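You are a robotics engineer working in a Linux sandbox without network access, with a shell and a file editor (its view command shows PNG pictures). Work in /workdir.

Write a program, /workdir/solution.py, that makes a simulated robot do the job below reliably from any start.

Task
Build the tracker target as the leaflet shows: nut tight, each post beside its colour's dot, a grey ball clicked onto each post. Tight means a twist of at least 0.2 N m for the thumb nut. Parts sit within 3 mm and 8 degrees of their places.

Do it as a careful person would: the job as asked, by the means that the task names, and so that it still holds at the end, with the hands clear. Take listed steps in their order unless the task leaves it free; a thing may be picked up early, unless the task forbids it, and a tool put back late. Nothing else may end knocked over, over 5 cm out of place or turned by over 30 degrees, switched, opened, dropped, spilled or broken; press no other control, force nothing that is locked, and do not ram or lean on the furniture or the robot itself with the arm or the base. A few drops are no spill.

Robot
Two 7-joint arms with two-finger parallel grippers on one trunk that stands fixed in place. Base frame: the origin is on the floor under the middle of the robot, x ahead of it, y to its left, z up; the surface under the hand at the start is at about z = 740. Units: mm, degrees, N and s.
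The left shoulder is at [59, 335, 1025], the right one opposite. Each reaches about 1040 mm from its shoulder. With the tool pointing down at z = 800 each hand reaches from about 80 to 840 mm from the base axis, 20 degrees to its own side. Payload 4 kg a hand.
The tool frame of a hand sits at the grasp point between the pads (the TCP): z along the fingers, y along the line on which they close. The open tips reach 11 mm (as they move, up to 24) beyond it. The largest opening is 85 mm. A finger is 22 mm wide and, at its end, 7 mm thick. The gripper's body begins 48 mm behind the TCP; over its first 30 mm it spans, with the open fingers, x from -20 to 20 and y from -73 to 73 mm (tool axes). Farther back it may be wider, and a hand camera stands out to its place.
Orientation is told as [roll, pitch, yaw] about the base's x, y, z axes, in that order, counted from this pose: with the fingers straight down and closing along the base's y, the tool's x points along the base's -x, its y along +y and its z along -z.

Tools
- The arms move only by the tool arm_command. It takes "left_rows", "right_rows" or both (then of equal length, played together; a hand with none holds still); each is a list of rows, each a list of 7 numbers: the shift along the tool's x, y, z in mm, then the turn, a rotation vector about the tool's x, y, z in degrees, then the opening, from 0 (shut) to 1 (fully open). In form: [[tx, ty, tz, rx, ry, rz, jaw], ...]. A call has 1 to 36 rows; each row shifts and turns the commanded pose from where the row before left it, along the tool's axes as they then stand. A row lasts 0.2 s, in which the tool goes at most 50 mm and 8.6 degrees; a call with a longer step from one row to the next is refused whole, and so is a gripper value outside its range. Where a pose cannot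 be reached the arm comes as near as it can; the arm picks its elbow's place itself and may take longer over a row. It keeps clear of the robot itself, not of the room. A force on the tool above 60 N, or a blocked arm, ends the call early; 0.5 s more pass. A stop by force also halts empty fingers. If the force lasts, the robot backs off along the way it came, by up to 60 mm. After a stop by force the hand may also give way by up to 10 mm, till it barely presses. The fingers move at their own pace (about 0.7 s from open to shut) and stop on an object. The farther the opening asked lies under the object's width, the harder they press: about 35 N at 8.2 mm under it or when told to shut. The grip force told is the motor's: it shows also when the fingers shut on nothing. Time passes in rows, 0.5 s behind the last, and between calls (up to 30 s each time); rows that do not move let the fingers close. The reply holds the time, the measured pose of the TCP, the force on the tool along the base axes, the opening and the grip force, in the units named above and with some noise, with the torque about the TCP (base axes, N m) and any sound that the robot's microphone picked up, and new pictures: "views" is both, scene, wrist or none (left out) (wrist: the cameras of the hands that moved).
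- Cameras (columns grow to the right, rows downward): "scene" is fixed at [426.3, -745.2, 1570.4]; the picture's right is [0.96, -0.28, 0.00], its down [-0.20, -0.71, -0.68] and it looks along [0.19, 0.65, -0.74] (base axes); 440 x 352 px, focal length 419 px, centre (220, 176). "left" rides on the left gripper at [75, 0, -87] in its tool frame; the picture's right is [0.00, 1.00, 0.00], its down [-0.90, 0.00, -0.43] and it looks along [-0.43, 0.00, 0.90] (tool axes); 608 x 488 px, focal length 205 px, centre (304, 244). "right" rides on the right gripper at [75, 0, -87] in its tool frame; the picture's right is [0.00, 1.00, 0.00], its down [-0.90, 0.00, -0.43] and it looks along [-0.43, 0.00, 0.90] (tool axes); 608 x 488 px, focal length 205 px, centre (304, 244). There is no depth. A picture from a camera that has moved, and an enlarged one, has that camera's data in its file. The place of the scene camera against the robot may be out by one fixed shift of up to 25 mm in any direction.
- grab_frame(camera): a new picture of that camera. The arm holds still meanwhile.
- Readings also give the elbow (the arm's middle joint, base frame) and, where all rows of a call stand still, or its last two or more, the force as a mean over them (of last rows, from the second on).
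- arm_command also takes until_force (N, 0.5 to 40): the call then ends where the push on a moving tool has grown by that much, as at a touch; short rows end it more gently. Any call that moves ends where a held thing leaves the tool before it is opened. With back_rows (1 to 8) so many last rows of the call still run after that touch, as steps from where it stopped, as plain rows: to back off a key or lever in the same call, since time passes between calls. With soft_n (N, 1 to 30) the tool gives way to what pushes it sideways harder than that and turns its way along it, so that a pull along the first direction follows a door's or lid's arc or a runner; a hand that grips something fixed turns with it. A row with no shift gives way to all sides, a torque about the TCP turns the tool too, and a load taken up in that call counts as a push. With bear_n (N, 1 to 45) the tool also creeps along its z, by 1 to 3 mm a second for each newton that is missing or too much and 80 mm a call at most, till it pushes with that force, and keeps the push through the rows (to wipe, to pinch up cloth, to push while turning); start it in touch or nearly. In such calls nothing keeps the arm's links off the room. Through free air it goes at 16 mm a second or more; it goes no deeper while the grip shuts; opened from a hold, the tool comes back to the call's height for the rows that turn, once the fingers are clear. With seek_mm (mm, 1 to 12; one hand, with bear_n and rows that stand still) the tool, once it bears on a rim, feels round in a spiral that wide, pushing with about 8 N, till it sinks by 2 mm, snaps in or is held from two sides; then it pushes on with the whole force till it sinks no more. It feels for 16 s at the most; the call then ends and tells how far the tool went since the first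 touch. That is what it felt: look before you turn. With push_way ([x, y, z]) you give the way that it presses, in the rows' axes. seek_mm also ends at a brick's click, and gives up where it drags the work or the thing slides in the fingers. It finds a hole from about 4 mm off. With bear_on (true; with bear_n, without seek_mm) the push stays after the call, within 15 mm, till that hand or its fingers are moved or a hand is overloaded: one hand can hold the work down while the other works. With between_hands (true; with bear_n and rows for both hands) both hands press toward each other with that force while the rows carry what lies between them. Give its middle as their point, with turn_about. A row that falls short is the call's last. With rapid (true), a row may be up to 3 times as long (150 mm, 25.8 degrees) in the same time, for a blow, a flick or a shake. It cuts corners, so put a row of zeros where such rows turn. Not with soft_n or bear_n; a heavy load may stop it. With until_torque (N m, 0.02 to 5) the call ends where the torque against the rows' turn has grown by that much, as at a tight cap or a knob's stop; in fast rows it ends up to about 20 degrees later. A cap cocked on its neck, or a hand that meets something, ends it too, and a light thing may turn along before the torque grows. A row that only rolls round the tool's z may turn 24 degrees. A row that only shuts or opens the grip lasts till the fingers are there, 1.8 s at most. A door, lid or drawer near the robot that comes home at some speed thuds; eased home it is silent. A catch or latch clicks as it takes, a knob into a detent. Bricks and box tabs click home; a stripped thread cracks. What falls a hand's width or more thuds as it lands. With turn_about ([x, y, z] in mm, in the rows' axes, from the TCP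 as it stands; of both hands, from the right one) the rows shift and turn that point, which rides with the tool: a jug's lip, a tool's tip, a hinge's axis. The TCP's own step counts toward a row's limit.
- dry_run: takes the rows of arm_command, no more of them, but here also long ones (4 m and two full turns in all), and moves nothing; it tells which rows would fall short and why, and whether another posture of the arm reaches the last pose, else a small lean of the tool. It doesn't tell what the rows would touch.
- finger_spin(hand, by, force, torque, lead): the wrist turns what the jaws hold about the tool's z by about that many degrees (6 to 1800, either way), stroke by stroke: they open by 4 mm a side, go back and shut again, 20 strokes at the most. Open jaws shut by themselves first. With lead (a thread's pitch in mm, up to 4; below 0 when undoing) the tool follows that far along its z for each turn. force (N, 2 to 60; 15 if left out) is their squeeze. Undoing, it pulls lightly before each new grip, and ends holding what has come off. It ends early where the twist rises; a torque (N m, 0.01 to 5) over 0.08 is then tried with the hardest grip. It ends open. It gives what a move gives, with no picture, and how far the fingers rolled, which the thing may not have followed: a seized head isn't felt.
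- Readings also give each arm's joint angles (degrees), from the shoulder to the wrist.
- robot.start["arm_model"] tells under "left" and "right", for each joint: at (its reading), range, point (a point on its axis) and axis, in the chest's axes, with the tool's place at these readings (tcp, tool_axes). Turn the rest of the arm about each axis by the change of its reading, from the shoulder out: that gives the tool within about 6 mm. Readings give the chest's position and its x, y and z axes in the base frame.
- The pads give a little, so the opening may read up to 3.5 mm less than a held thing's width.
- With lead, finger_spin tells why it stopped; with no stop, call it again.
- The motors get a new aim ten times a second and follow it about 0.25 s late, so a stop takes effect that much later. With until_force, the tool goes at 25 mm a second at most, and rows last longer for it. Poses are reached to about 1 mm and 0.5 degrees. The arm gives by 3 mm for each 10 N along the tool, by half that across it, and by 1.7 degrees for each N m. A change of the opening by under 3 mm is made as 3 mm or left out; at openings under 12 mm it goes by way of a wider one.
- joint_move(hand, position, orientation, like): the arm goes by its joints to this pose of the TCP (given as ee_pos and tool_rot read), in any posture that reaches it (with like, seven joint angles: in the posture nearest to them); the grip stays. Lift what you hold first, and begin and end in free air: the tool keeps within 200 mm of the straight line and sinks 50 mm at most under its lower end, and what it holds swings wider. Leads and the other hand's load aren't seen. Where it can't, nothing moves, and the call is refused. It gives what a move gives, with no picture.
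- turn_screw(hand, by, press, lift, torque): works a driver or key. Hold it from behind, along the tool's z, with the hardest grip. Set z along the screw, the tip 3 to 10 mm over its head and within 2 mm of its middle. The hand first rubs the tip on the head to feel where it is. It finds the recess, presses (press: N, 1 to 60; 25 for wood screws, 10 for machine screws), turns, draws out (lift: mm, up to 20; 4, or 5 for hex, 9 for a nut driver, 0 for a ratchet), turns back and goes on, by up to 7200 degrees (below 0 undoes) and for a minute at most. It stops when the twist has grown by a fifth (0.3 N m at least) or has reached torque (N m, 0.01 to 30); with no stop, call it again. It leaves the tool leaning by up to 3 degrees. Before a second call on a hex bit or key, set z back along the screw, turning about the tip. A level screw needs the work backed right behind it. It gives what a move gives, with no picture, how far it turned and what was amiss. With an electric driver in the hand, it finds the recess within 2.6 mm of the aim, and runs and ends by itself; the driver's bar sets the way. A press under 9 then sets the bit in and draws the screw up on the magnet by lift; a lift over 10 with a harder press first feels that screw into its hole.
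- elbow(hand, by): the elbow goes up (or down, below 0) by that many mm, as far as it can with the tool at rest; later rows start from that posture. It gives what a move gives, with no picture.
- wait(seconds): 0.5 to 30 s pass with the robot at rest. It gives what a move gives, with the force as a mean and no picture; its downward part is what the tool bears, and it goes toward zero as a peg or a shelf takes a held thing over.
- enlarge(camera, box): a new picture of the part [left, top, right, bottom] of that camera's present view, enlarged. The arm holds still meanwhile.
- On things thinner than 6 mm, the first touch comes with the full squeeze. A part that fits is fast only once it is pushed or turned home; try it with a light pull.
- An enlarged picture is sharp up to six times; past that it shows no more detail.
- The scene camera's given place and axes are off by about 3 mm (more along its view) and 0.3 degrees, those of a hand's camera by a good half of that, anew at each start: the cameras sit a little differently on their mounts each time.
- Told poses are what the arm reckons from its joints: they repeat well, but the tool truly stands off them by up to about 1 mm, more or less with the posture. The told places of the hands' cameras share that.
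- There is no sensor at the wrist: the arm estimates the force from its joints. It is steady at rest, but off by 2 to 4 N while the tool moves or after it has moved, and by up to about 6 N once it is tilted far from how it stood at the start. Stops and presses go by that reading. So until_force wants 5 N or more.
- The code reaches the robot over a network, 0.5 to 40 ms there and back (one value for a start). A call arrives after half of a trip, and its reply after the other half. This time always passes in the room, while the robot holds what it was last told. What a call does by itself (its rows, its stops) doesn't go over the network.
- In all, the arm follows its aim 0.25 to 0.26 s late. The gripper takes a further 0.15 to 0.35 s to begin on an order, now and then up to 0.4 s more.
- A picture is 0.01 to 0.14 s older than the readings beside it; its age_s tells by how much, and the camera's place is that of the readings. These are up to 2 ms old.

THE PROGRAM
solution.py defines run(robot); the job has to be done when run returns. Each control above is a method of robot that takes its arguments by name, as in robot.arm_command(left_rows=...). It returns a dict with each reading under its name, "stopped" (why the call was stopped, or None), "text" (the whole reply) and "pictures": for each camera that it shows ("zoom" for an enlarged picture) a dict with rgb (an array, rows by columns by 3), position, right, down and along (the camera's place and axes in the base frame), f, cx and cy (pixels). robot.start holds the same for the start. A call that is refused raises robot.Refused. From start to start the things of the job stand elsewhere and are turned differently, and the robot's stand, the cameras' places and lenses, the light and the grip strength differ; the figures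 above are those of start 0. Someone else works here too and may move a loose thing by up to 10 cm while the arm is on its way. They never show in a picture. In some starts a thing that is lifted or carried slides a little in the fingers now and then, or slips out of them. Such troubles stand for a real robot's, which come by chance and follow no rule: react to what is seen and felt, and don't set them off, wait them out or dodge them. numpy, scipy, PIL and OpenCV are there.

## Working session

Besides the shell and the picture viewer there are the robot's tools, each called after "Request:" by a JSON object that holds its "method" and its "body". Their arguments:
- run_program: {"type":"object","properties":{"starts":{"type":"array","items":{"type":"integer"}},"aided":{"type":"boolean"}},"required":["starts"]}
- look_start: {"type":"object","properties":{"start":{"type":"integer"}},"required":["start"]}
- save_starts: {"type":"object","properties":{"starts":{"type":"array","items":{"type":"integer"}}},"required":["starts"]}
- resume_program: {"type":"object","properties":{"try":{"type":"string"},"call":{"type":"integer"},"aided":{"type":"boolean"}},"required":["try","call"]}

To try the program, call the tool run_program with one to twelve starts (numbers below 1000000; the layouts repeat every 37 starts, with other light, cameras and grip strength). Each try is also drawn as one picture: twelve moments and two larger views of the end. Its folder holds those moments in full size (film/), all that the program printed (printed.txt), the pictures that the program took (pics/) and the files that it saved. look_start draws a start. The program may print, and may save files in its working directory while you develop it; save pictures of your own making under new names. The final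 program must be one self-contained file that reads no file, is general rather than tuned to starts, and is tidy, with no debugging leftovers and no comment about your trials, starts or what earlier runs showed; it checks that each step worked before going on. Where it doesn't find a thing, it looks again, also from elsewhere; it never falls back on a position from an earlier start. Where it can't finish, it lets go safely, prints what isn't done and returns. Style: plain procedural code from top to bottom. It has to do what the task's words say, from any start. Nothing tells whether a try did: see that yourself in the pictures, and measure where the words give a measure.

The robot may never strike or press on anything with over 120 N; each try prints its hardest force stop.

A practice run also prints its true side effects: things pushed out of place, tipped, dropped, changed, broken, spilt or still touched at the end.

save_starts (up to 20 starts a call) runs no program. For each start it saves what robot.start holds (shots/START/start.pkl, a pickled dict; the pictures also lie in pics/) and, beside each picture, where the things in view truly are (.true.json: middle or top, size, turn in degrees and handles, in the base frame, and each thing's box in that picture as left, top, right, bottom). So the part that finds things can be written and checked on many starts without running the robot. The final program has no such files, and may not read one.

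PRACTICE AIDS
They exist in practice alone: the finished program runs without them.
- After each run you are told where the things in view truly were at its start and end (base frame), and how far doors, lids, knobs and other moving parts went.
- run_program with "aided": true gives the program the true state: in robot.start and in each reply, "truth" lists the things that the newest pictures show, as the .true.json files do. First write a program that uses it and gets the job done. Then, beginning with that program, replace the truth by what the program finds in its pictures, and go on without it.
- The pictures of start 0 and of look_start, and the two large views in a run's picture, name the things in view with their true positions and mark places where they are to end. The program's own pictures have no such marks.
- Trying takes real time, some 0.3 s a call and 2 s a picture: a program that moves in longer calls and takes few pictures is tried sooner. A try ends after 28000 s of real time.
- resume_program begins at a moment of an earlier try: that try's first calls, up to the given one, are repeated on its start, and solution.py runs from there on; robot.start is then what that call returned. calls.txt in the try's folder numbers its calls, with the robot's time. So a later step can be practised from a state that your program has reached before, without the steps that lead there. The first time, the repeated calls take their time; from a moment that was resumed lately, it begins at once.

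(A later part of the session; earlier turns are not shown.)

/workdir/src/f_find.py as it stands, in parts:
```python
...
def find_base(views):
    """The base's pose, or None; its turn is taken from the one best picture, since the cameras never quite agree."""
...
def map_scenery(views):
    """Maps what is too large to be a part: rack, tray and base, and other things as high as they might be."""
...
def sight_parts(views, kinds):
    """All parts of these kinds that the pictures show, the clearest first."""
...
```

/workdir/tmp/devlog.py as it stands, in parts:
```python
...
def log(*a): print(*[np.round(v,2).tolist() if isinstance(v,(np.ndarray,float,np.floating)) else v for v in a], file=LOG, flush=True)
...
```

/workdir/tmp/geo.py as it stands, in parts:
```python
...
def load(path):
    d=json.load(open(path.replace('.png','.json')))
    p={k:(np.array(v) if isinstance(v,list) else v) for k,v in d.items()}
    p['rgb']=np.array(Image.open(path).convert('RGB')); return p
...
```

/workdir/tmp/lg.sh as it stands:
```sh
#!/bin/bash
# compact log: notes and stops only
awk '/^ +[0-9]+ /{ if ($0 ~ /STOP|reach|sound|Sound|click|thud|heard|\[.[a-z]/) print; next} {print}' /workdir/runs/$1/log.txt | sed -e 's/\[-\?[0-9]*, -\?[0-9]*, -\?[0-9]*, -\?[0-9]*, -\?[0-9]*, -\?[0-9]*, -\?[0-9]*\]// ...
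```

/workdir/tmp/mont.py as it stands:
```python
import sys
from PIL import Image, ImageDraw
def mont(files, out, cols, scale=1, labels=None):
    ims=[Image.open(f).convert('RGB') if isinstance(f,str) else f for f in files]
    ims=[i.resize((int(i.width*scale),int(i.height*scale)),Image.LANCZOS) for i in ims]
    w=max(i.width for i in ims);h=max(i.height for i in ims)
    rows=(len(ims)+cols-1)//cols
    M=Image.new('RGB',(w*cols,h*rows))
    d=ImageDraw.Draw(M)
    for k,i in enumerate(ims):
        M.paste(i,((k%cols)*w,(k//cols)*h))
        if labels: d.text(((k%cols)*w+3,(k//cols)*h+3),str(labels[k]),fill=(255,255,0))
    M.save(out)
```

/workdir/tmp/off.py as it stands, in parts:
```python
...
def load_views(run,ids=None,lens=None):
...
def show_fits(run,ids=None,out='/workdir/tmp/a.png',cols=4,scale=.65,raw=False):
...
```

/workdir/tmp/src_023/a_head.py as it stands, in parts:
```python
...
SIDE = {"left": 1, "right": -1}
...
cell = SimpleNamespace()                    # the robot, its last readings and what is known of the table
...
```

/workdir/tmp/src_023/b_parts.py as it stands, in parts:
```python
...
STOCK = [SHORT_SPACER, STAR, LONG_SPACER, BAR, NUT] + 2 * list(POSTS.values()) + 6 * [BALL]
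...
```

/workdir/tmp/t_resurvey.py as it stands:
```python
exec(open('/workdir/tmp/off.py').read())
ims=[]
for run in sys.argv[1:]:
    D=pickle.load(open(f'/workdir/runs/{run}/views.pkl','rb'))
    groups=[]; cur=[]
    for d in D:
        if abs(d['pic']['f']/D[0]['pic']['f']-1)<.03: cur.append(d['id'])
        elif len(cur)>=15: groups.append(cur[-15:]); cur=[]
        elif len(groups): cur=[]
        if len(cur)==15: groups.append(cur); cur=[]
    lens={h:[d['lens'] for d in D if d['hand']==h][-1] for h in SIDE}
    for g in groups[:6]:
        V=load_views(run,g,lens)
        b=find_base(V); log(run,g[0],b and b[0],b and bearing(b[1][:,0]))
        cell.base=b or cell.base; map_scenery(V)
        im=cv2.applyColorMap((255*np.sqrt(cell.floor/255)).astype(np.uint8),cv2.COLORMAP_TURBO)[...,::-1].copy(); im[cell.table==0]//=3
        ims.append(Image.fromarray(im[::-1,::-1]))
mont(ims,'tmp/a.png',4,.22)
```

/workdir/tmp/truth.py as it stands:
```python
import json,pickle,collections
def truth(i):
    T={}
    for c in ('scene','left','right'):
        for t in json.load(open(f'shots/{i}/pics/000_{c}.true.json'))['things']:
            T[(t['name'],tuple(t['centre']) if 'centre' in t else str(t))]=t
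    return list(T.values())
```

View /workdir/tmp/a.png

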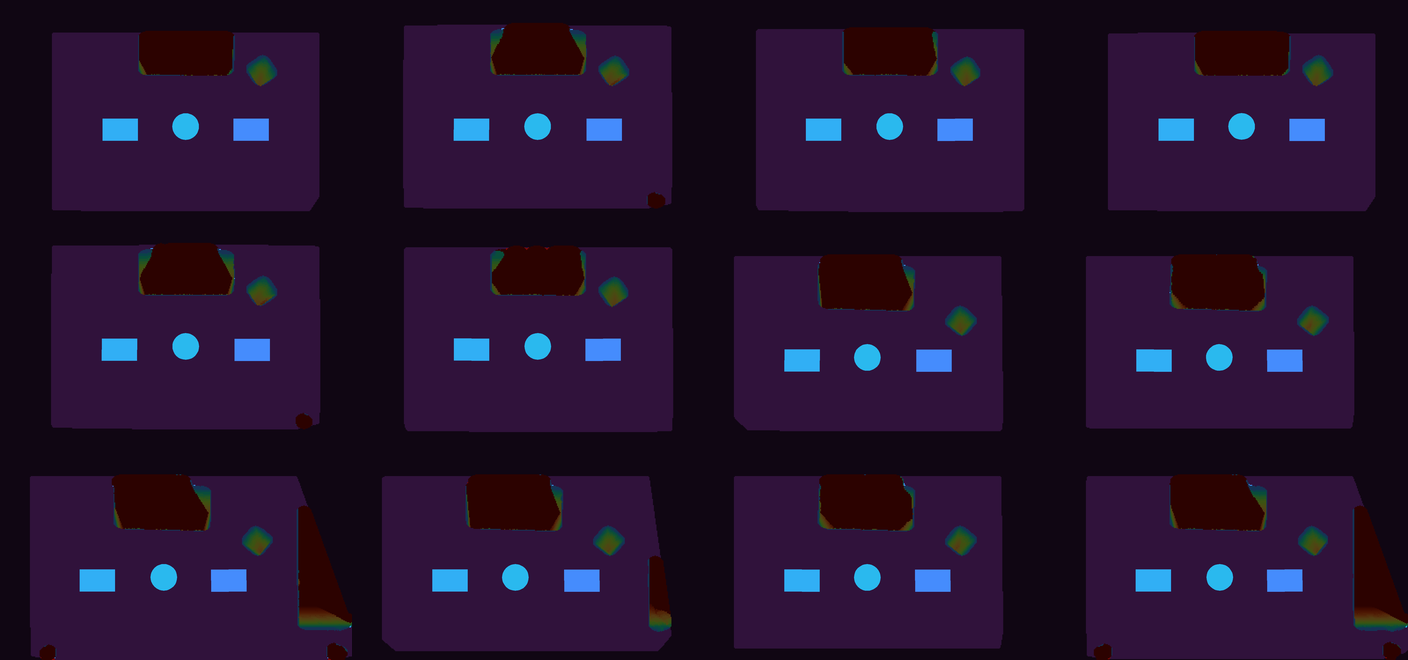

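Request:
{"method": "run_program", "body": {"starts": [1,2,3,4,5,6,7,8,9,10,11,16], "aided": true}}

```text
start 1: the simulator could not run this start; take another

start 2: the simulator could not run this start; take another

start 3: the simulator could not run this start; take another

start 4: the simulator could not run this start; take another

start 5: the program ran to its end; ended at 1561 s after 607 calls; force stops 0; side effects: none; picture: runs/024_start5/film.png
truly, at the start (base frame, mm): short spacer middle [638.0, 121.0, 750.0], turned 160.0 degrees; four-armed star middle [777.0, 282.0, 748.0], turned -44.0 degrees; long spacer middle [739.0, -316.0, 755.0], turned -168.0 degrees; two-armed bar middle [497.0, -134.0, 748.0], turned -178.0 degrees; long post middle [637.0, 305.0, 784.0], turned -90.0 degrees; medium post middle [583.0, 255.0, 774.0], turned -90.0 degrees; short post middle [516.0, 237.0, 760.0], turned -78.0 degrees; medium post middle [637.0, 255.0, 774.0], turned -90.0 degrees; long post middle [637.0, 205.0, 784.0], turned -90.0 degrees; short post middle [405.0, 233.0, 760.0], turned 168.0 degrees; thumb nut middle [679.0, -224.0, 747.0], turned -88.0 degrees; marker ball middle [474.0, -229.0, 752.0], turned -129.0 degrees; marker ball middle [429.0, -343.0, 752.0], turned -165.0 degrees; marker ball middle [533.0, -456.0, 752.0], turned 24.0 degrees; marker ball middle [770.0, -232.0, 752.0], turned 178.0 degrees; marker ball middle [655.0, -345.0, 760.0], turned -6.0 degrees
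truly, at the end (base frame, mm): short spacer middle [626.0, -45.0, 766.0], turned 159.0 degrees; four-armed star middle [627.0, -43.0, 784.0], turned -91.0 degrees; long spacer middle [625.0, -45.0, 807.0], turned -157.0 degrees; two-armed bar middle [628.0, -45.0, 830.0], turned -90.0 degrees; long post middle [683.0, -50.0, 866.0], turned -121.0 degrees; medium post middle [673.0, 10.0, 810.0], turned -60.0 degrees; short post middle [590.0, 34.0, 800.0], turned -91.0 degrees; medium post middle [582.0, -95.0, 810.0], turned -86.0 degrees; long post middle [659.0, -120.0, 820.0], turned -106.0 degrees; short post middle [574.0, -37.0, 846.0], turned 138.0 degrees; thumb nut middle [625.0, -45.0, 845.0], turned -116.0 degrees; marker ball middle [582.0, -95.0, 847.0], turned -109.0 degrees; marker ball middle [683.0, -50.0, 913.0], turned -135.0 degrees; marker ball middle [590.0, 34.0, 827.0], turned 71.0 degrees; marker ball middle [659.0, -120.0, 867.0], turned 178.0 degrees; marker ball middle [673.0, 10.0, 847.0], turned 43.0 degrees
star on the stem: the star is no longer between the fingers
blue post on the star: the blue post is no longer between the fingers
The tracker target is built.

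start 6: the simulator could not run this start; take another

start 7: the simulator could not run this start; take another

start 8: the program ran to its end; ended at 1585 s after 631 calls; force stops 0; side effects: none; picture: runs/024_start8/film.png
truly, at the start (base frame, mm): short spacer middle [478.0, 24.0, 750.0], turned -147.0 degrees; four-armed star middle [817.0, 285.0, 748.0], turned -113.0 degrees; long spacer middle [783.0, 78.0, 755.0], turned 162.0 degrees; two-armed bar middle [770.0, -113.0, 748.0], turned -33.0 degrees; long post middle [637.0, 305.0, 784.0], turned -90.0 degrees; medium post middle [583.0, 255.0, 774.0], turned -90.0 degrees; short post middle [434.0, 6.0, 760.0], turned -117.0 degrees; medium post middle [637.0, 255.0, 774.0], turned -90.0 degrees; long post middle [637.0, 205.0, 784.0], turned -90.0 degrees; short post middle [407.0, 290.0, 760.0], turned 38.0 degrees; thumb nut middle [592.0, -195.0, 747.0], turned -90.0 degrees; marker ball middle [522.0, -309.0, 752.0], turned 148.0 degrees; marker ball middle [600.0, -294.0, 760.0], turned 139.0 degrees; marker ball middle [539.0, -352.0, 752.0], turned 118.0 degrees; marker ball middle [693.0, -167.0, 752.0], turned 120.0 degrees; marker ball middle [605.0, -334.0, 760.0], turned 96.0 degrees
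truly, at the end (base frame, mm): short spacer middle [623.0, -46.0, 766.0], turned -143.0 degrees; four-armed star middle [625.0, -45.0, 784.0], turned -93.0 degrees; long spacer middle [623.0, -47.0, 807.0], turned 129.0 degrees; two-armed bar middle [626.0, -46.0, 830.0], turned -92.0 degrees; long post middle [655.0, -122.0, 820.0], turned -123.0 degrees; medium post middle [672.0, 7.0, 810.0], turned -109.0 degrees; short post middle [591.0, 33.0, 800.0], turned -104.0 degrees; medium post middle [579.0, -95.0, 810.0], turned -93.0 degrees; long post middle [681.0, -53.0, 866.0], turned -107.0 degrees; short post middle [572.0, -37.0, 846.0], turned -105.0 degrees; thumb nut middle [623.0, -46.0, 845.0], turned -117.0 degrees; marker ball middle [681.0, -53.0, 913.0], turned 175.0 degrees; marker ball middle [572.0, -37.0, 873.0], turned 167.0 degrees; marker ball middle [655.0, -122.0, 867.0], turned 160.0 degrees; marker ball middle [591.0, 33.0, 827.0], turned 147.0 degrees; marker ball middle [672.0, 7.0, 847.0], turned -178.0 degrees
short spacer on the stem: the short spacer has left its place
red post on the bar: the red post has slid too far in the fingers
The tracker target is built.

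start 9: the simulator could not run this start; take another

start 10: the simulator could not run this start; take another

start 11: the program ran to its end; ended at 1348 s after 459 calls; force stops 0; side effects: none; picture: runs/024_start11/film.png
truly, at the start (base frame, mm): short spacer middle [513.0, 444.0, 750.0], turned -138.0 degrees; four-armed star middle [716.0, 279.0, 748.0], turned -95.0 degrees; long spacer middle [456.0, -441.0, 755.0], turned 128.0 degrees; two-armed bar middle [717.0, 94.0, 748.0], turned 164.0 degrees; long post middle [587.0, 355.0, 784.0], turned -90.0 degrees; medium post middle [533.0, 305.0, 774.0], turned -90.0 degrees; short post middle [554.0, 145.0, 760.0], turned -116.0 degrees; medium post middle [587.0, 305.0, 774.0], turned -90.0 degrees; long post middle [587.0, 255.0, 784.0], turned -90.0 degrees; short post middle [345.0, 305.0, 760.0], turned 115.0 degrees; thumb nut middle [697.0, -85.0, 747.0], turned 91.0 degrees; marker ball middle [448.0, -90.0, 752.0], turned -121.0 degrees; marker ball middle [533.0, -295.0, 760.0], turned -90.0 degrees; marker ball middle [551.0, -353.0, 760.0], turned 143.0 degrees; marker ball middle [710.0, -254.0, 752.0], turned 12.0 degrees; marker ball middle [688.0, -341.0, 752.0], turned -166.0 degrees
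truly, at the end (base frame, mm): short spacer middle [575.0, 5.0, 766.0], turned 176.0 degrees; four-armed star middle [577.0, 7.0, 784.0], turned -84.0 degrees; long spacer middle [456.0, -441.0, 755.0], turned 128.0 degrees; two-armed bar middle [717.0, 94.0, 748.0], turned 164.0 degrees; long post middle [587.0, 355.0, 784.0], turned -90.0 degrees; medium post middle [533.0, 305.0, 774.0], turned -90.0 degrees; short post middle [554.0, 145.0, 760.0], turned -116.0 degrees; medium post middle [587.0, 305.0, 774.0], turned -90.0 degrees; long post middle [587.0, 255.0, 784.0], turned -90.0 degrees; short post middle [345.0, 305.0, 760.0], turned 115.0 degrees; thumb nut middle [697.0, -85.0, 747.0], turned 91.0 degrees; marker ball middle [448.0, -90.0, 752.0], turned -121.0 degrees; marker ball middle [533.0, -295.0, 760.0], turned -90.0 degrees; marker ball middle [551.0, -353.0, 760.0], turned 143.0 degrees; marker ball middle [710.0, -254.0, 752.0], turned 12.0 degrees; marker ball middle [688.0, -341.0, 752.0], turned -166.0 degrees
star on the stem: the star is not to be seen on its seat
star on the stem: no star is to be seen
star on the stem: no star is to be seen
star on the stem: no star is to be seen
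star on the stem: no star is to be seen
star on the stem: no star is to be seen
star on the stem: no star is to be seen
star on the stem: no star is to be seen
star on the stem: no star is to be seen
star on the stem: no star is to be seen
star on the stem: no star is to be seen
star on the stem: no star is to be seen
Not done: star on the stem; long spacer on the stem; bar on the stem; thumb nut tight; red post on the star; blue post on the star; blue post on the star; green post on the star; red post on the bar; green post on the bar; ball on the red post on the star; ball on the blue post on the star; ball on the blue post on the star; ball on the green post on the star; ball on the red post on the bar; ball on the green post on the bar

start 16: the program ran to its end; ended at 2904 s after 1061 calls; force stops 0; side effects: none; picture: runs/024_start16/film.png
truly, at the start (base frame, mm): short spacer middle [720.0, 395.0, 750.0], turned -76.0 degrees; four-armed star middle [702.0, 264.0, 748.0], turned -76.0 degrees; long spacer middle [575.0, -71.0, 755.0], turned 108.0 degrees; two-armed bar middle [737.0, -77.0, 748.0], turned -179.0 degrees; long post middle [587.0, 405.0, 784.0], turned -90.0 degrees; medium post middle [533.0, 355.0, 774.0], turned -90.0 degrees; short post middle [561.0, 239.0, 746.0], turned -1.0 degrees; medium post middle [587.0, 355.0, 774.0], turned -90.0 degrees; long post middle [587.0, 305.0, 784.0], turned -90.0 degrees; short post middle [441.0, 307.0, 760.0], turned 17.0 degrees; thumb nut middle [650.0, -55.0, 747.0], turned -114.0 degrees; marker ball middle [463.0, -12.0, 752.0], turned -107.0 degrees; marker ball middle [451.0, -94.0, 752.0], turned 28.0 degrees; marker ball middle [559.0, -206.0, 760.0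], turned 43.0 degrees; marker ball middle [500.0, -134.0, 752.0], turned -100.0 degrees; marker ball middle [653.0, -125.0, 752.0], turned 2.0 degrees
truly, at the end (base frame, mm): short spacer middle [574.0, 55.0, 766.0], turned -137.0 degrees; four-armed star middle [577.0, 56.0, 784.0], turned -91.0 degrees; long spacer middle [575.0, 55.0, 807.0], turned 111.0 degrees; two-armed bar middle [578.0, 55.0, 830.0], turned -91.0 degrees; long post middle [587.0, 405.0, 784.0], turned -88.0 degrees; medium post middle [622.0, 109.0, 810.0], turned -106.0 degrees; short post middle [523.0, 63.0, 846.0], turned 126.0 degrees; medium post middle [531.0, 5.0, 810.0], turned -166.0 degrees; long post middle [608.0, -20.0, 820.0], turned -121.0 degrees; short post middle [541.0, 134.0, 800.0], turned 2.0 degrees; thumb nut middle [575.0, 55.0, 845.0], turned -127.0 degrees; marker ball middle [463.0, -12.0, 752.0], turned -107.0 degrees; marker ball middle [451.0, -94.0, 752.0], turned 28.0 degrees; marker ball middle [559.0, -206.0, 760.0], turned 43.0 degrees; marker ball middle [500.0, -134.0, 752.0], turned -100.0 degrees; marker ball middle [653.0, -125.0, 752.0], turned 2.0 degrees
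red post on the bar: the seat for the red post is not to be seen
red post on the bar: the seat for the red post is not to be seen
green post on the bar: the seat for the green post is not to be seen
green post on the bar: the seat for the green post is not to be seen
green post on the bar: the seat for the green post is not to be seen
green post on the bar: the seat for the green post is not to be seen
green post on the bar: the seat for the green post is not to be seen
green post on the bar: the seat for the green post is not to be seen
green post on the bar: the seat for the green post is not to be seen
green post on the bar: the seat for the green post is not to be seen
green post on the bar: the seat for the green post is not to be seen
green post on the bar: the seat for the green post is not to be seen
green post on the bar: the seat for the green post is not to be seen
green post on the bar: the seat for the green post is not to be seen
Not done: green post on the bar; ball on the red post on the star; ball on the blue post on the star; ball on the blue post on the star; ball on the green post on the star; ball on the red post on the bar; ball on the green post on the bar
```

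```bash
cd /workdir; ls -d runs/024*; free -g | head -2; nproc; df -h /workdir | tail -1; du -sh runs; tmp/lg.sh 024_start11 200 | grep -v "arm_c.*touch\"\]$" | head -40
```

```text
runs/024_start1
runs/024_start10
runs/024_start11
runs/024_start16
runs/024_start2
runs/024_start3
runs/024_start4
runs/024_start5
runs/024_start6
runs/024_start7
runs/024_start8
runs/024_start9
               total        used        free      shared  buff/cache   available
Mem:               3           0           3           0           0           3
2
/dev/vda        252G  2.7G   79G   4% /
1.3G	runs
base 0.97
PLAN short spacer on the stem [512.06 443.65 740] left 2.97 0 35 True [574.09 4.86 756]
close 43 short spacer [512.34 443.74 740] [0.28 0.09 0] True [0.67 0.66]
load 49 short spacer 0.52 0.3 | [0.34 -0.05 -0.49] 0.32 | [-1.67 -0.16 8.34] 28.56
load 52 short spacer 0.62 0.56 | [-0.14 -0.02 0.84] 0 | [0.07 -0.17 0.6] 3.3
measure 53 0.93 47.68 [0.73 0.49 0] [0 0 -0]
over [-0.22 -0.2 95.68]
down [0.29 -0.09 -0.22]
measure 61 0.48 69.35 [-0.18 0.37 0] [0 0 0]
PLAN star on the stem [712.93 277.74 740] left 0.05 -15 5 True [574.09 4.86 776]
close 64 star [713.81 277.94 740] [0.87 0.2 0] True [0.94]
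load 71 star 0.78 0.77 | [0.16 -0.03 -0.49] -0.2 | [0.16 -0.02 -0.49] -0.21
load 73 star 0.77 0.76 | [-0.02 -0.11 -0.16] 0.02 | [-0.04 -0.11 -0.22] 0.1
measure 74 0.89 90.98 [0.41 0.36 0] [0 0 -0.01]
over [-0.04 0.58 76.15]
down [0.8 -0.26 -2.85]
measure 85 0.12 38.89 [-1.14 0.59 0] [0 0 1.14]
measure 87 0.19 86.45 [0.03 -1.79 0] [0 0 2.27]
measure 89 0.16 74.53 [-0.08 -1.24 0] [0 0 1.76]
measure 91 0.33 145.32 [0.19 -0.94 0] [0 0 4.12]
measure 93 0.18 81.76 [0.4 -2.16 0] [0 0 2.29]
TROUBLE the star is not to be seen on its seat
base 0.91
TROUBLE no star is to be seen
base 0.93
TROUBLE no star is to be seen
base 0.9
TROUBLE no star is to be seen
base 0.91
TROUBLE no star is to be seen
base 0.93
TROUBLE no star is to be seen
base 0.9
TROUBLE no star is to be seen
base 0.91
TROUBLE no star is to be seen
base 0.93
TROUBLE no star is to be seen
base 0.9
TROUBLE no star is to be seen
```

```bash
cd /workdir; tmp/lg.sh 024_start16 170 | grep -v "arm_c.*touch\"\]$" | grep -n "measure\|PLAN\|TROU\|target\|twist\|grip" | head -90
```

```text
2:PLAN short spacer on the stem [721.22 394.77 740] left 2 15 35 True [575.37 55.91 756]
6:measure 56 0.94 46.96 [0.85 -0.97 0] [0 0 -0]
9:measure 64 0.5 71.08 [-0.6 -0.27 0] [0 0 0]
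10:PLAN star on the stem [701.98 262.6 740] left 0.11 -15 15 True [575.37 55.91 776]
14:measure 76 0.94 45.87 [0.02 -1.06 0] [0 0 0]
17:measure 84 0.86 253.04 [0.37 -0.36 0] [0 0 -0.08]
18:PLAN long spacer on the stem [575.05 -69.67 740] right 0.01 30 5 True [575.37 55.91 792]
22:measure 102 0.95 109.73 [-0.76 0.89 0] [0 0 0.13]
25:measure 112 0.63 89.55 [0.42 0.24 0] [0 0 0]
26:PLAN bar on the stem [736.53 -71.73 740] right 2.78 0 30 True [575.37 55.91 822]
30:measure 124 0.93 69.92 [-0.6 1.48 0] [0 0 0.05]
33:measure 132 0.65 89.7 [-0.03 0.05 0] [0 0 -0.05]
34:PLAN thumb nut tight [650.18 -53.73 740] right 0.04 0 0 True [574.75 57.45 838]
38:measure 144 0.83 167.64 [-0.17 -0.84 0] [0 0 0.22]
43:  150 finge r 497.3 [574.5 56.1 865] 5.6 0.1 F [-1.3 0.2 -0.2] w 36 0.1  {'by': 1500 'force': 15 'torque': 0.2 'lead': 0.75} ['STOP:the twist at the wrist rose to the tor
44:grip 40.1
45:twist None
46:grip 39.9
48:twist stopped in row 2 (right hand): the torque grew by the amount asked; the commanded pose is now the measured one
49:grip 40.3
51:twist stopped in row 2 (right hand): the torque grew by the amount asked; the commanded pose is now the measured one
52:measure 166 0.76 79.25 [0.24 0.53 0] [0 0 0]
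53:measure 168 0.92 371.64 [-1 2.05 0] [0 0 -1.02]
54:target [-0.97 2.06 0] [0 0 -1.02]
55:PLAN red post on the star [440.56 306.68 740] left 0.01 0 5 True [539.82 135.12 780]
59:measure 183 0.88 146.72 [1.18 -1.98 0] [0 0 0]
64:measure 190 0.89 147.17 [1.28 -1.82 0] [0 0 0]
69:measure 197 0.89 147.19 [1.12 -1.89 0] [0 0 0]
74:measure 207 0.87 144.65 [1.15 -1.6 0] [0 0 0]
77:measure 214 0.87 59.76 [0.31 -0.08 0] [0 0 0]
78:PLAN blue post on the star [587.96 355.45 744] left 0.14 45 5 True [531.44 6.75 780]
82:measure 228 0.86 157.36 [0.34 -1.85 0] [0 0 0]
85:measure 237 0.88 64.59 [-0.4 0.2 0] [0 0 0]
86:PLAN blue post on the star [534.14 355.03 744] left 0 0 5 True [622.02 110.86 780]
90:measure 250 0.7 126.2 [0.88 -2.18 0] [0 0 0]
93:measure 261 0.83 59 [-0.18 0.02 0] [0 0 0]
94:PLAN green post on the star [587.41 304.46 744] left 0 0 5 True [608.08 -18.38 780]
98:measure 273 0.85 137.51 [0.12 -2.25 0] [0 0 0]
101:measure 281 0.77 56.18 [-0.03 0.1 0] [0 0 0]
102:PLAN red post on the bar [562.31 259.93 746] left 5.36 -91.01 0 False [430.51 311.25 746]
105:PLAN red post on the bar [430.51 311.25 746] left 2.92 -30 -45 True [522.37 67.19 826]
109:measure 310 0.12 13.68 [1.46 0.14 0] [0 0 0]
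110:TROUBLE the seat for the red post is not to be seen
112:measure 349 0.9 307.98 [0.12 -0.14 0] [0 0 -0.06]
113:target [0.13 -0.14 0] [0 0 -0.06]
114:PLAN red post on the bar [431.07 311.26 746] left 2.93 -30.82 -45 True [522.51 67.11 826]
118:measure 367 0.1 11.37 [0.72 -0.09 0] [0 0 0]
119:TROUBLE the seat for the red post is not to be seen
121:target [0.93 -3.29 -0] [0 0 -0.18]
122:measure 408 0.89 295.34 [-1.09 3.19 0] [0 0 0.18]
123:target [-1.09 3.19 0] [0 0 0.18]
124:PLAN red post on the bar [431.61 310.64 746] left 2.92 -29.83 -45 True [522.35 67.01 826]
128:measure 422 0.72 92.68 [2.32 -3.92 0] [0 0 0]
131:measure 430 0.7 51.15 [-0.7 -0.15 0] [0 0 0]
132:PLAN green post on the bar [588.56 405.56 744] left 0.01 15 5 True [631.45 53.17 826]
136:measure 442 0.08 13.19 [0.66 -0.8 0] [0 0 0]
137:TROUBLE the seat for the green post is not to be seen
139:measure 482 0.92 306.72 [0 0.08 0] [0 0 -0]
140:target [0 0.08 0] [0 0 -0]
141:PLAN green post on the bar [587.51 405.29 744] left 0.01 15 5 True [631.45 53.25 826]
145:measure 498 0.08 12.54 [1.3 -0.36 0] [0 0 0]
146:TROUBLE the seat for the green post is not to be seen
148:measure 539 0.9 304.77 [0.02 -0.01 0] [0 0 0.02]
149:target [0.02 -0.01 0] [0 0 0.02]
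150:PLAN green post on the bar [586.92 402.86 744] left 0.01 0 5 True [631.48 53.26 826]
154:measure 553 0.11 17.03 [0.14 1.26 0] [0 0 0]
155:TROUBLE the seat for the green post is not to be seen
157:target [0.89 -3.27 -0] [0 0 -0.2]
158:measure 594 0.88 294.91 [-0.75 3.54 0] [0 0 0.19]
159:target [-0.75 3.54 0] [0 0 0.19]
160:PLAN green post on the bar [587.95 405.1 744] left 0.01 15 5 True [631.61 53.52 826]
164:measure 608 0.09 13.54 [-0.69 0.59 0] [0 0 0]
165:TROUBLE the seat for the green post is not to be seen
167:measure 649 0.92 311.27 [0.05 -0.25 0] [0 0 0.01]
168:target [0.05 -0.25 0] [0 0 0.01]
169:PLAN green post on the bar [587.47 405.13 744] left 0.01 15 5 True [631.66 53.27 826]
173:measure 664 0.08 12.9 [1.57 -0.72 0] [0 0 0]
174:TROUBLE the seat for the green post is not to be seen
176:measure 703 0.91 305.94 [-0.06 0.13 0] [0 0 -0.01]
177:target [-0.06 0.13 0] [0 0 -0.01]
178:PLAN green post on the bar [587.1 403.22 744] left 0.01 0 5 True [631.6 53.39 826]
182:measure 719 0.11 16.56 [0.59 1.35 0] [0 0 0]
183:TROUBLE the seat for the green post is not to be seen
185:measure 760 0.91 307.07 [-0.04 -0.28 0] [0 0 0]
186:target [-0.04 -0.28 0] [0 0 0]
187:PLAN green post on the bar [588.09 405.03 744] left 0.01 15 5 True [631.56 53.11 826]
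191:measure 775 0.1 16.6 [1.15 -1.22 0] [0 0 -0]
192:TROUBLE the seat for the green post is not to be seen
194:measure 816 0.91 307.13 [-0.1 0.1 0] [0 0 -0.01]
195:target [-0.1 0.1 0] [0 0 -0.01]
```

```bash
cd /workdir; for k in 1 2 3 4 6 7 9 10; do echo "$k: $(ls runs/024_start$k | tr '\n' ' ') $(wc -l < runs/024_start$k/log.txt 2>/dev/null)"; done; python tmp/t_resurvey.py 024_start11 | grep -v ^base; python - <<'EOF'
import pickle
for run in ('024_start11',):
    T=pickle.load(open(f'/workdir/runs/{run}/truth.pkl','rb')); last=None
    for k,t in T.items():
        s=[(x['name'][:8],x['centre'],x['yaw'],x['tilt']) for x in t if x['name'] in('four-armed star','target foot')]
        if s and s!=last and k<140: print('  ',k,s); last=s
EOF
grep -E "^ +(7[2-9]|8[0-5]) " runs/024_start11/log.txt | cut -c1-130
```

```text
1: log.txt pics printed.txt solution.py truth.pkl views.pkl  19
2: log.txt pics printed.txt solution.py truth.pkl views.pkl  18
3: log.txt pics printed.txt solution.py truth.pkl views.pkl  18
4: log.txt pics printed.txt solution.py truth.pkl views.pkl  19
6: log.txt pics printed.txt solution.py truth.pkl views.pkl  19
7: log.txt pics printed.txt solution.py truth.pkl views.pkl  19
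9: log.txt pics printed.txt solution.py truth.pkl views.pkl  18
10: log.txt pics printed.txt solution.py truth.pkl views.pkl  19
024_start11 4 [574.09, 4.86, 740.0] 0.02
024_start11 96 [574.08, 5.2, 740.0] 0.42
024_start11 129 [574.02, 4.98, 740.0] -0.24
024_start11 162 [574.17, 5.05, 740.0] 0.11
024_start11 195 [574.11, 5.17, 740.0] 0.41
024_start11 228 [574.02, 5.13, 740.0] -0.11
   1 [('four-arm', [716.0, 279.0, 748.0], -95.0, 0)]
   69 [('four-arm', [716.0, 279.0, 761.0], -95.0, 0)]
   70 [('four-arm', [716.0, 279.0, 803.0], -95.0, 0)]
   72 [('four-arm', [558.0, 10.0, 872.0], -90.0, 0)]
   75 [('four-arm', [576.0, 7.0, 872.0], -90.0, 0)]
   76 [('four-arm', [576.0, 8.0, 861.0], -90.0, 0)]
   77 [('four-arm', [576.0, 6.0, 860.0], -90.0, 0)]
   78 [('four-arm', [576.0, 8.0, 861.0], -90.0, 0)]
   79 [('four-arm', [577.0, 6.0, 860.0], -90.0, 0)]
   80 [('four-arm', [576.0, 8.0, 861.0], -90.0, 0)]
   81 [('four-arm', [577.0, 7.0, 784.0], -84.0, 0)]
  72 arm_c l 162.1 [556.1, 8.2, 896.9] -9.9 5.5 F [0.9, -1.4, -0.8] w 30.4 24.3 [52, 44, 35, 74, -25, 63, -5]  
  75 arm_c l 164.1 [574.1, 5.3, 896.8] -9.9 5.5 F [0.3, -2.1, 0.7] w 30.4 23.7 [50, 46, 35, 70, -25, 65, -5]  
  76 arm_c l 165.8 [574.3, 5.9, 886.1] -9.9 5.5 F [1.7, -0.2, -0.4] w 30.4 23.8 [50, 47, 34, 71, -26, 64, -5]  
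  77 arm_c l 167.2 [574.9, 4.6, 885.0] -9.4 5.1 F [0.9, -0.1, 0.1] w 30.4 23.6 [50, 47, 35, 70, -26, 64, -6]  
  78 arm_c l 168.5 [574.5, 5.8, 885.9] -9.9 5.1 F [1.6, -0.6, -0.3] w 30.4 24.3 [50, 47, 34, 70, -25, 64, -5]  
  79 arm_c l 169.8 [574.7, 4.5, 884.7] -9.9 5.5 F [1.7, -0.1, 0.5] w 30.4 23.4 [50, 47, 34, 70, -26, 64, -5]  
  80 arm_c l 171.1 [574.5, 5.9, 885.5] -9.4 5.5 F [1.0, -1.6, -0.3] w 30.4 24.1 [50, 47, 34, 71, -26, 64, -6]  
  81 arm_c l 176.5 [575.4, 5.1, 806.5] -9.6 5.4 F [3.1, -2.5, 1.4] w 29.5 23.5 [49, 53, 32, 75, -29, 54, -3] {'until_force': 14} [
  82 arm_c l 179.0 [574.6, 6.1, 806.4] -9.6 5.4 F [-0.2, -0.3, 1.2] w 42.4 0.1 [49, 53, 32, 75, -29, 54, -3]  
  83 arm_c l 180.3 [574.0, 5.7, 826.3] -9.6 5.5 F [0.2, -0.9, -0.5] w 42.4 0.1 [50, 51, 33, 74, -28, 56, -4]  
  84 arm_c l 182.3 [574.1, 6.4, 860.9] -9.6 5.4 F [0.7, -1.0, -0.1] w 42.4 0.1 [50, 48, 33, 72, -26, 60, -5]  
```

```bash
cd /workdir; dmesg 2>/dev/null | grep -i -c "oom\|killed"; dmesg 2>/dev/null | grep -i "killed" | tail -3 | cut -c1-200; python - <<'EOF'
import pickle,glob,re,numpy as np
from PIL import Image
print(Image.open(sorted(glob.glob('/workdir/runs/024_start5/pics/*zoom.png'))[0]).size)
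for run in sorted(glob.glob('/workdir/runs/0[12]*')):
    try: T=pickle.load(open(run+'/truth.pkl','rb'))
    except: continue
    L=open(run+'/log.txt').read().split('\n'); cur=None; out=[]
    for l in L:
        if l.startswith('PLAN'): 
            if out: print(run[-11:],cur,out)
            cur='star' if l.startswith('PLAN star') else 'bar' if l.startswith('PLAN bar') else None; out=[]
        m=re.match(r' +(\d+) arm_c . \S+ \[.*?\] (\S+) (\S+) F \[.*?\] w (\S+) (\S+)',l)
        if cur and m and float(m[5])>15:
            k=int(m[1]); ks=[j for j in T if j<=k]
            y=[x['yaw'] for x in T[ks[-1]] if cur in x['name']]
            if y:
                e=(round((float(m[2])-y[0])%90),float(m[4]))
                if not out or abs(out[-1][0]-e[0])>1 or abs(out[-1][1]-e[1])>.25: out.append(e)
EOF
```

```text
0
(608, 488)
/014_start0 star [(22, 28.9)]
/014_start0 bar [(2, 30.7)]
014_start16 star [(62, 29.6), (66, 28.9)]
014_start16 bar [(89, 30.8)]
/014_start2 star [(50, 30.8), (51, 0.0)]
/014_start2 star [(67, 28.9)]
/014_start2 bar [(43, 0.0)]
/014_start2 bar [(68, 28.9)]
024_start16 star [(66, 28.9)]
024_start16 bar [(89, 30.8)]
/024_start5 star [(44, 30.7)]
/024_start5 star [(51, 30.7), (55, 30.4)]
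/024_start5 bar [(89, 30.7)]
/024_start8 star [(81, 30.7), (81, 30.3)]
/024_start8 bar [(78, 30.0)]
```

```bash
cd /workdir; cat > tmp/t_mem.py <<'EOF'
exec(open('/workdir/tmp/off.py').read())
import resource,time
m=lambda s:print(s,resource.getrusage(resource.RUSAGE_SELF).ru_maxrss//1024,round(time.process_time(),1))
m('import')
D=pickle.load(open('runs/024_start5/views.pkl','rb'))[:17]
lens={h:[d['lens'] for d in D if d['hand']==h][-1] for h in SIDE}
V=load_views('024_start5',[d['id'] for d in D if d['pic']['f']<500],lens); m('views')
cell.base=find_base(V); m('base'); map_scenery(V); m('map'); S=sight_parts(V,STOCK); m('parts')
EOF
python tmp/t_mem.py; tmp/lg.sh 024_start5 230 | grep -v "arm_c.*touch\"\]$" | grep -B7 -A4 TROUBLE;  tmp/lg.sh 024_start8 230 | grep -v "arm_c.*touch\"\]$" | grep -B7 -A9 "TROUBLE.*slid"
```

```text
import 95 0.8
views 346 1.4
base 0.88
base 348 3.7
map 351 4.1
parts 351 13.8
over [-0.24 0.1 96.26]
down [1.05 0.76 0.35]
measure 58 0.58 82.48 [1.04 0.62 0] [0 0 0]
PLAN star on the stem [775.59 280.31 740] left 0.03 0 10 True [624.04 -45.09 776]
close 64 star [777.03 279.79 740] [1.43 -0.51 0] True [0.86]
load 73 star 0.92 0.91 | [-0.54 -0.05 -1.22] 0.17 | [-0.54 -0.05 -1.23] 0.13
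  74 arm_c l 155.8 [757.2 214.1 842.5] -8.5 9.8 F [-0.1 -0.7 -2.2] w 0 14.5   ['STOP:stopped in row 6 (left hand): the held thing left the tool; the commanded pose is now the measured one']
TROUBLE the star is no longer between the fingers
base 0.99
PLAN star on the stem [766.62 243.42 740] left 0.01 0 5 True [624.04 -45.09 776]
close 112 star [767.53 243 740] [0.91 -0.42 0] True [0.9]
load 118 star 0.91 0.9 | [-0.01 -0.02 -1.43] -0 | [-0.02 -0.02 -1.46] 0.03
--
over [0.35 0.37 13.3]
down [0.15 -0.03 -0.5]
measure 299 0.89 62.48 [-0.08 0.02 0] [0 0 0]
PLAN blue post on the star [582.27 255.83 744] left 0 -15 5 True [671.94 9.7 780]
close 302 blue post [582.58 255.38 744] [0.31 -0.45 0] True [0.88 0.88]
load 310 blue post 0.82 0.88 | [-0.29 0.15 -0.08] -0.79 | [1.55 -0.48 2.65] -1.78
  311 arm_c l 875.3 [610.2 200.5 891.6] -19.2 5.1 F [-0.9 1.5 -0.9] w 0 20   ['STOP:stopped in row 7 (left hand): the held thing left the tool; the commanded pose is now the measured one']
TROUBLE the blue post is no longer between the fingers
base 0.82
measure 344 0.95 354.4 [-0.3 -0.05 0] [0 0 -0.04]
target [-0.3 -0.05 0] [0 0 -0.04]
PLAN blue post on the star [492.72 83.66 746] left 4.55 -42.71 5 False [451.85 283.75 746]
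load 364 red post 0.8 0.81 | [0.2 0.14 0.21] 0.04 | [2.67 -1.28 4.87] -2.24
measure 365 0.75 123.78 [-1.16 2.98 0] [0 0 0]
over [-0.58 0.6 14.55]
down [-0.4 0.56 14.48]
RETRY
load 375 red post 0.62 0.59 | [-0.6 -0.3 0.85] 3.09 | [-0.41 -0.53 1.22] 3.44
measure 376 0.66 110.24 [-1.92 3.14 0] [0 0 0]
TROUBLE the red post has slid too far in the fingers
base 0.8
measure 417 0.86 284.58 [-1.91 -1.49 0] [0 0 -2.46]
target [-1.96 -1.47 0] [0 0 -2.46]
PLAN red post on the bar [398.02 291.45 746] left 5.74 -12.6 -5 False [480 -22.5 746]
close 422 red post [397.84 291.98 746] [-0.18 0.54 0] False [0.79 0.79]
load 430 red post 0.84 0.79 | [-0.6 0.64 -0.98] 2.62 | [-0.27 0.58 -1.68] 6.03
PLAN red post on the bar [480 -22.5 746] right 3.28 90 -40 True [571.85 -39.1 826]
close 443 red post [479.67 -23.73 746] [-0.33 -1.23 0] False [0.85 0.84]
load 451 red post 0.86 0.81 | [-0.28 -0.34 -0.36] 1.31 | [-0.34 -2.47 -1.07] 0.72
```

```bash
cd /workdir; awk '/PLAN red post on the bar/{p=1} p{print} /^base/{if(p)exit}' runs/024_start8/log.txt | cut -c1-210 | head -60; cat tmp/tr.py
```

```text
PLAN red post on the bar [407.11, 289.47, 740.0] left 0.05 -15 0 True [573.47, -39.82, 826.0]
  325 arm_c l 898.3 [555.2, 140.7, 869.2] -21.9 6.8 F [0.7, -2.1, -0.5] w 23.7 0.0 [18, 35, -3, 92, 2, 45, 0]  
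  326 arm_c l 902.9 [407.1, 290.0, 833.6] -15.3 -0.2 F [0.2, -1.3, -0.1] w 23.7 0.0 [4, 25, -2, 121, 1, 33, 7]  
close 328 red post [406.53, 289.97, 740.0] [-0.58, 0.5, 0.0] True [0.86, 0.86]
  329 arm_c l 905.5 [406.2, 290.2, 808.4] -15.3 -0.2 F [0.4, -1.5, 1.4] w 23.7 0.0 [4, 28, -2, 123, 1, 28, 7]  
  330 arm_c l 908.1 [406.1, 290.6, 778.8] -15.3 -0.2 F [0.5, -1.1, -0.2] w 23.7 0.0 [4, 32, -1, 124, 1, 23, 7] {'until_force': 8} 
  331 arm_c l 910.8 [406.1, 290.6, 778.9] -14.8 -0.2 F [0.5, -1.1, -0.3] w 11.8 29.5 [4, 32, -1, 124, 1, 23, 7]  
  332 arm_c l 912.4 [406.3, 290.3, 792.5] -14.8 -0.2 F [0.2, -0.1, -1.2] w 11.8 29.7 [4, 30, -1, 123, 1, 25, 7]  
  333 arm_c l 914.7 [406.7, 289.8, 833.6] -14.8 -0.2 F [-0.1, -0.8, -1.8] w 11.8 30.0 [4, 25, -2, 121, 1, 33, 7]  
load 334 red post 0.63 0.51 | [-0.98, 0.02, -0.45] -3.42 | [-4.44, 0.81, -9.57] -2.48
  335 arm_c l 922.8 [557.4, -29.7, 888.4] -29.5 2.7 F [1.2, -0.4, -1.0] w 11.8 29.7 [33, 47, -5, 64, 3, 65, -8]  
load 336 red post 0.66 0.25 | [-0.14, 0.22, 0.05] 0.05 | [1.55, -0.88, -1.95] -2.81
measure 337 0.84 133.82 [-0.24, 2.67, 0.0] [0.0, 0.0, 0.0]
  338 arm_c l 925.6 [573.2, -36.6, 888.2] -29.5 2.7 F [0.2, -0.9, -0.7] w 11.8 29.9 [33, 49, -5, 59, 3, 68, -8]  
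  339 arm_c l 927.4 [572.8, -36.7, 877.1] -29.5 2.7 F [0.8, -1.2, -0.3] w 11.8 29.8 [33, 50, -5, 60, 3, 66, -8]  
over [-0.8, 0.21, 11.79]
  340 arm_c l 929.4 [572.6, -36.5, 873.2] -29.5 2.7 F [0.5, -1.2, -0.3] w 11.8 29.4 [33, 50, -5, 61, 3, 66, -8] {'until_force': 7} ["STOP:stopped in row 6 (left hand): the force on the tool changed by as much a
down [-1.0, 0.41, 7.89]
RETRY
  341 arm_c l 931.7 [573.5, -36.9, 889.6] -29.5 3.3 F [0.7, -1.3, -2.4] w 11.8 30.2 [33, 49, -5, 60, 4, 67, -8]  
  342 arm_c l 934.0 [558.5, -30.9, 889.5] -29.5 3.2 F [0.8, -0.7, 0.0] w 11.8 29.6 [33, 46, -5, 64, 4, 65, -9]  
load 343 red post 0.67 0.83 | [-0.23, 0.06, -0.06] 0.13 | [7.83, -4.51, 11.51] -6.81
measure 344 0.85 135.08 [-0.48, 2.72, 0.0] [0.0, 0.0, 0.0]
  345 arm_c l 936.4 [565.3, -32.9, 876.7] -29.5 10.1 F [0.0, -0.7, 0.1] w 11.8 30.0 [33, 43, -4, 74, 5, 52, -10]  
  346 arm_c l 938.3 [566.9, -33.3, 867.3] -29.5 10.5 F [1.7, -2.1, 1.4] w 11.8 30.1 [33, 44, -4, 75, 5, 50, -10]  
  347 arm_c l 939.8 [566.9, -33.2, 866.7] -29.5 10.4 F [5.3, -3.1, 2.1] w 11.8 29.3 [33, 44, -4, 74, 5, 50, -10]  
  348 arm_c l 941.3 [566.4, -32.9, 866.7] -29.5 10.6 F [7.5, -4.1, 1.9] w 11.8 29.8 [33, 44, -4, 75, 5, 49, -10]  
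  349 arm_c l 942.7 [565.4, -32.6, 866.6] -29.7 9.8 F [7.6, -4.9, 2.5] w 11.8 30.1 [33, 44, -4, 74, 5, 51, -9]  
over [0.24, -0.15, 13.86]
  350 arm_c l 944.3 [565.5, -32.6, 866.1] -29.7 9.8 F [0.4, -1.6, 0.4] w 11.8 30.2 [33, 44, -4, 74, 5, 51, -9] {'until_force': 7} ["STOP:stopped in row 4 (left hand): the force on the tool changed by as much as
down [0.34, -0.15, 13.36]
RETRY
  351 arm_c l 946.3 [565.0, -32.4, 876.9] -29.8 9.8 F [0.0, -1.2, -0.7] w 11.8 29.7 [33, 44, -4, 73, 5, 52, -9]  
  352 arm_c l 948.5 [550.2, -25.9, 876.7] -29.8 9.8 F [0.6, -1.5, 0.0] w 11.8 29.9 [33, 42, -4, 77, 5, 50, -10]  
load 353 red post 0.8 0.79 | [0.14, -0.05, 0.73] 1.72 | [2.68, -1.57, 5.62] -0.72
measure 354 0.74 123.0 [-1.16, 2.91, 0.0] [0.0, 0.0, 0.0]
  355 arm_c l 951.1 [565.4, -32.9, 875.7] -29.8 8.4 F [-0.8, -0.8, 0.1] w 11.8 29.6 [33, 45, -4, 71, 5, 55, -9]  
  356 arm_c l 952.9 [566.0, -32.8, 866.8] -29.8 8.5 F [-0.8, -1.2, 2.5] w 11.8 30.0 [33, 45, -4, 72, 5, 53, -9]  
  357 arm_c l 954.2 [566.1, -32.9, 866.6] -29.3 8.3 F [0.7, -2.1, 2.9] w 11.8 30.0 [33, 45, -4, 72, 4, 54, -9]  
  358 arm_c l 955.6 [566.0, -33.0, 866.3] -29.4 8.4 F [1.6, -1.8, 5.2] w 11.8 29.8 [33, 45, -4, 72, 5, 53, -9]  
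  359 arm_c l 957.0 [565.9, -33.1, 866.1] -29.4 8.5 F [3.2, -2.4, 4.6] w 11.8 29.8 [33, 45, -4, 72, 5, 53, -9]  
  360 arm_c l 958.4 [566.1, -33.1, 866.0] -29.3 8.2 F [3.1, -2.4, 5.7] w 11.8 29.7 [33, 45, -4, 72, 5, 54, -9]  
over [1.83, -0.92, 13.72]
  361 arm_c l 960.1 [566.1, -33.1, 865.7] -29.3 8.4 F [0.2, -1.4, 0.5] w 11.8 30.0 [33, 45, -4, 72, 5, 53, -9] {'until_force': 7} ["STOP:stopped in row 4 (left hand): the force on the tool changed by as much as
down [1.91, -0.96, 13.46]
RETRY
  362 arm_c l 962.1 [565.8, -32.4, 876.5] -29.3 8.5 F [-0.1, -1.7, -1.7] w 11.8 30.0 [33, 44, -4, 72, 5, 54, -9]  
  363 arm_c l 964.6 [549.7, -26.1, 875.7] -29.3 8.5 F [0.6, -1.7, -0.2] w 11.8 29.7 [33, 42, -4, 76, 5, 52, -10]  
load 364 red post 0.8 0.81 | [0.2, 0.14, 0.21] 0.04 | [2.67, -1.28, 4.87] -2.24
measure 365 0.75 123.78 [-1.16, 2.98, 0.0] [0.0, 0.0, 0.0]
  366 arm_c l 966.9 [562.8, -30.9, 875.6] -29.3 8.5 F [-0.5, -1.6, -0.6] w 11.8 29.7 [33, 44, -4, 72, 5, 54, -9]  
  367 arm_c l 968.8 [565.6, -32.6, 867.0] -29.4 9.1 F [4.0, -3.1, 2.5] w 11.8 29.5 [33, 45, -4, 73, 5, 52, -9]  
  368 arm_c l 970.2 [565.3, -32.6, 866.9] -29.7 8.6 F [7.8, -4.7, 3.2] w 11.8 29.6 [33, 45, -4, 72, 5, 53, -9]  
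  369 arm_c l 971.6 [563.8, -31.7, 866.9] -29.7 8.5 F [8.8, -6.2, 4.9] w 11.8 30.1 [33, 45, -4, 73, 5, 53, -9]  
  370 arm_c l 973.1 [563.7, -31.8, 866.8] -29.0 8.4 F [9.0, -5.3, 5.9] w 11.8 29.4 [33, 45, -4, 73, 5, 53, -10]  
  371 arm_c l 974.5 [563.5, -31.5, 866.6] -29.7 8.3 F [9.2, -5.3, 7.5] w 11.8 29.2 [33, 45, -4, 73, 5, 53, -9]  
over [-0.58, 0.6, 14.55]
  372 arm_c l 976.3 [563.6, -31.5, 866.5] -29.7 8.5 F [1.3, -2.4, 0.5] w 11.8 29.6 [33, 45, -4, 73, 5, 53, -9] {'until_force': 7} ["STOP:stopped in row 4 (left hand): the force on the tool changed by as much as
down [-0.4, 0.56, 14.48]
RETRY
import pickle,sys
T=pickle.load(open(f'/workdir/runs/{sys.argv[1]}/truth.pkl','rb'))
for i in map(int,sys.argv[3:]):
    print(i,[(t['centre'],t['yaw'],t['tilt']) for t in T.get(i,[]) if sys.argv[2] in t['name']])
```

```bash
cd /workdir; cat tmp/slides.py; python tmp/slides.py 024_start5 024_start8 024_start16 024_start11 | head -30; python tmp/tr.py 024_start8 "short post" 326 333 335 339 340 342 346 352; python - <<'EOF'
exec(open('/workdir/tmp/off.py').read())
show_fits('024_start8',[334,336,343,353,337,344],cols=3,scale=.8)
EOF
```

```text
exec(open('/workdir/tmp/off.py').read())
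for run in sys.argv[1:]:
    T=pickle.load(open(f'runs/{run}/truth.pkl','rb')); V={d['id']:d for d in pickle.load(open(f'runs/{run}/views.pkl','rb'))}
    prev=None
    for l in open(f'runs/{run}/log.txt'):
        if l.startswith('close'): prev=None
        if not l.startswith('load'): continue
        i=int(l.split()[1]); d=V[i]; cell.reading=d['reading']; tool=tool_pose(d['hand'])
        t=min(T[i],key=lambda t:length(np.array(t['centre'])-tool[0])); c=placed(np.array(t['centre']),inverse(tool))
        lean=heading_and_tilt(tool[1])[1]
        if prev is not None and (length(c-prev[0])>2 or abs(t['tilt']-prev[1])>2) and abs(lean-prev[2])<8: log(run,i,t['name'],'moved in tool',(c-prev[0]).round(1),'tilt',prev[1],t['tilt'],'lean',round(lean))
        if prev is None and 2<t['tilt']<60: log(run,i,t['name'],'tilt at first look',t['tilt'])
        prev=c,t['tilt'],lean
024_start5 518 marker ball moved in tool [-0.6, 0.4, 0.8] tilt 0 3 lean 9
024_start5 563 short post moved in tool [191.1, -11.1, 1.5] tilt 0 0 lean 5
024_start8 336 short post moved in tool [-0.4, -0.2, -0.1] tilt 0 3 lean 3
024_start8 353 short post moved in tool [0.9, 0.5, 0.7] tilt 3 15 lean 10
024_start8 375 short post moved in tool [0.7, 0.3, 0.2] tilt 14 20 lean 8
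024_start8 525 short post moved in tool [170.8, -25.6, 33.4] tilt 0 0 lean 19
024_start16 123 two-armed bar moved in tool [-1.5, -1.0, -1.4] tilt 0 1 lean 29
024_start16 227 medium post moved in tool [-0.6, 0.6, -0.5] tilt 0 3 lean 9
326 [([589.0, 33.0, 800.0], -102.0, 0), ([407.0, 290.0, 760.0], 38.0, 0)]
333 [([589.0, 33.0, 800.0], -102.0, 0), ([408.0, 289.0, 815.0], 37.0, 0)]
335 [([589.0, 33.0, 800.0], -102.0, 0), ([559.0, -31.0, 870.0], 23.0, 3)]
339 [([589.0, 33.0, 800.0], -102.0, 0), ([574.0, -38.0, 859.0], 23.0, 3)]
340 [([589.0, 33.0, 800.0], -102.0, 0), ([574.0, -38.0, 855.0], 23.0, 3)]
342 [([589.0, 33.0, 800.0], -102.0, 0), ([560.0, -32.0, 872.0], 23.0, 3)]
346 [([589.0, 33.0, 800.0], -102.0, 0), ([571.0, -36.0, 850.0], 23.0, 11)]
352 [([590.0, 33.0, 800.0], -103.0, 0), ([554.0, -29.0, 859.0], 22.0, 15)]
```

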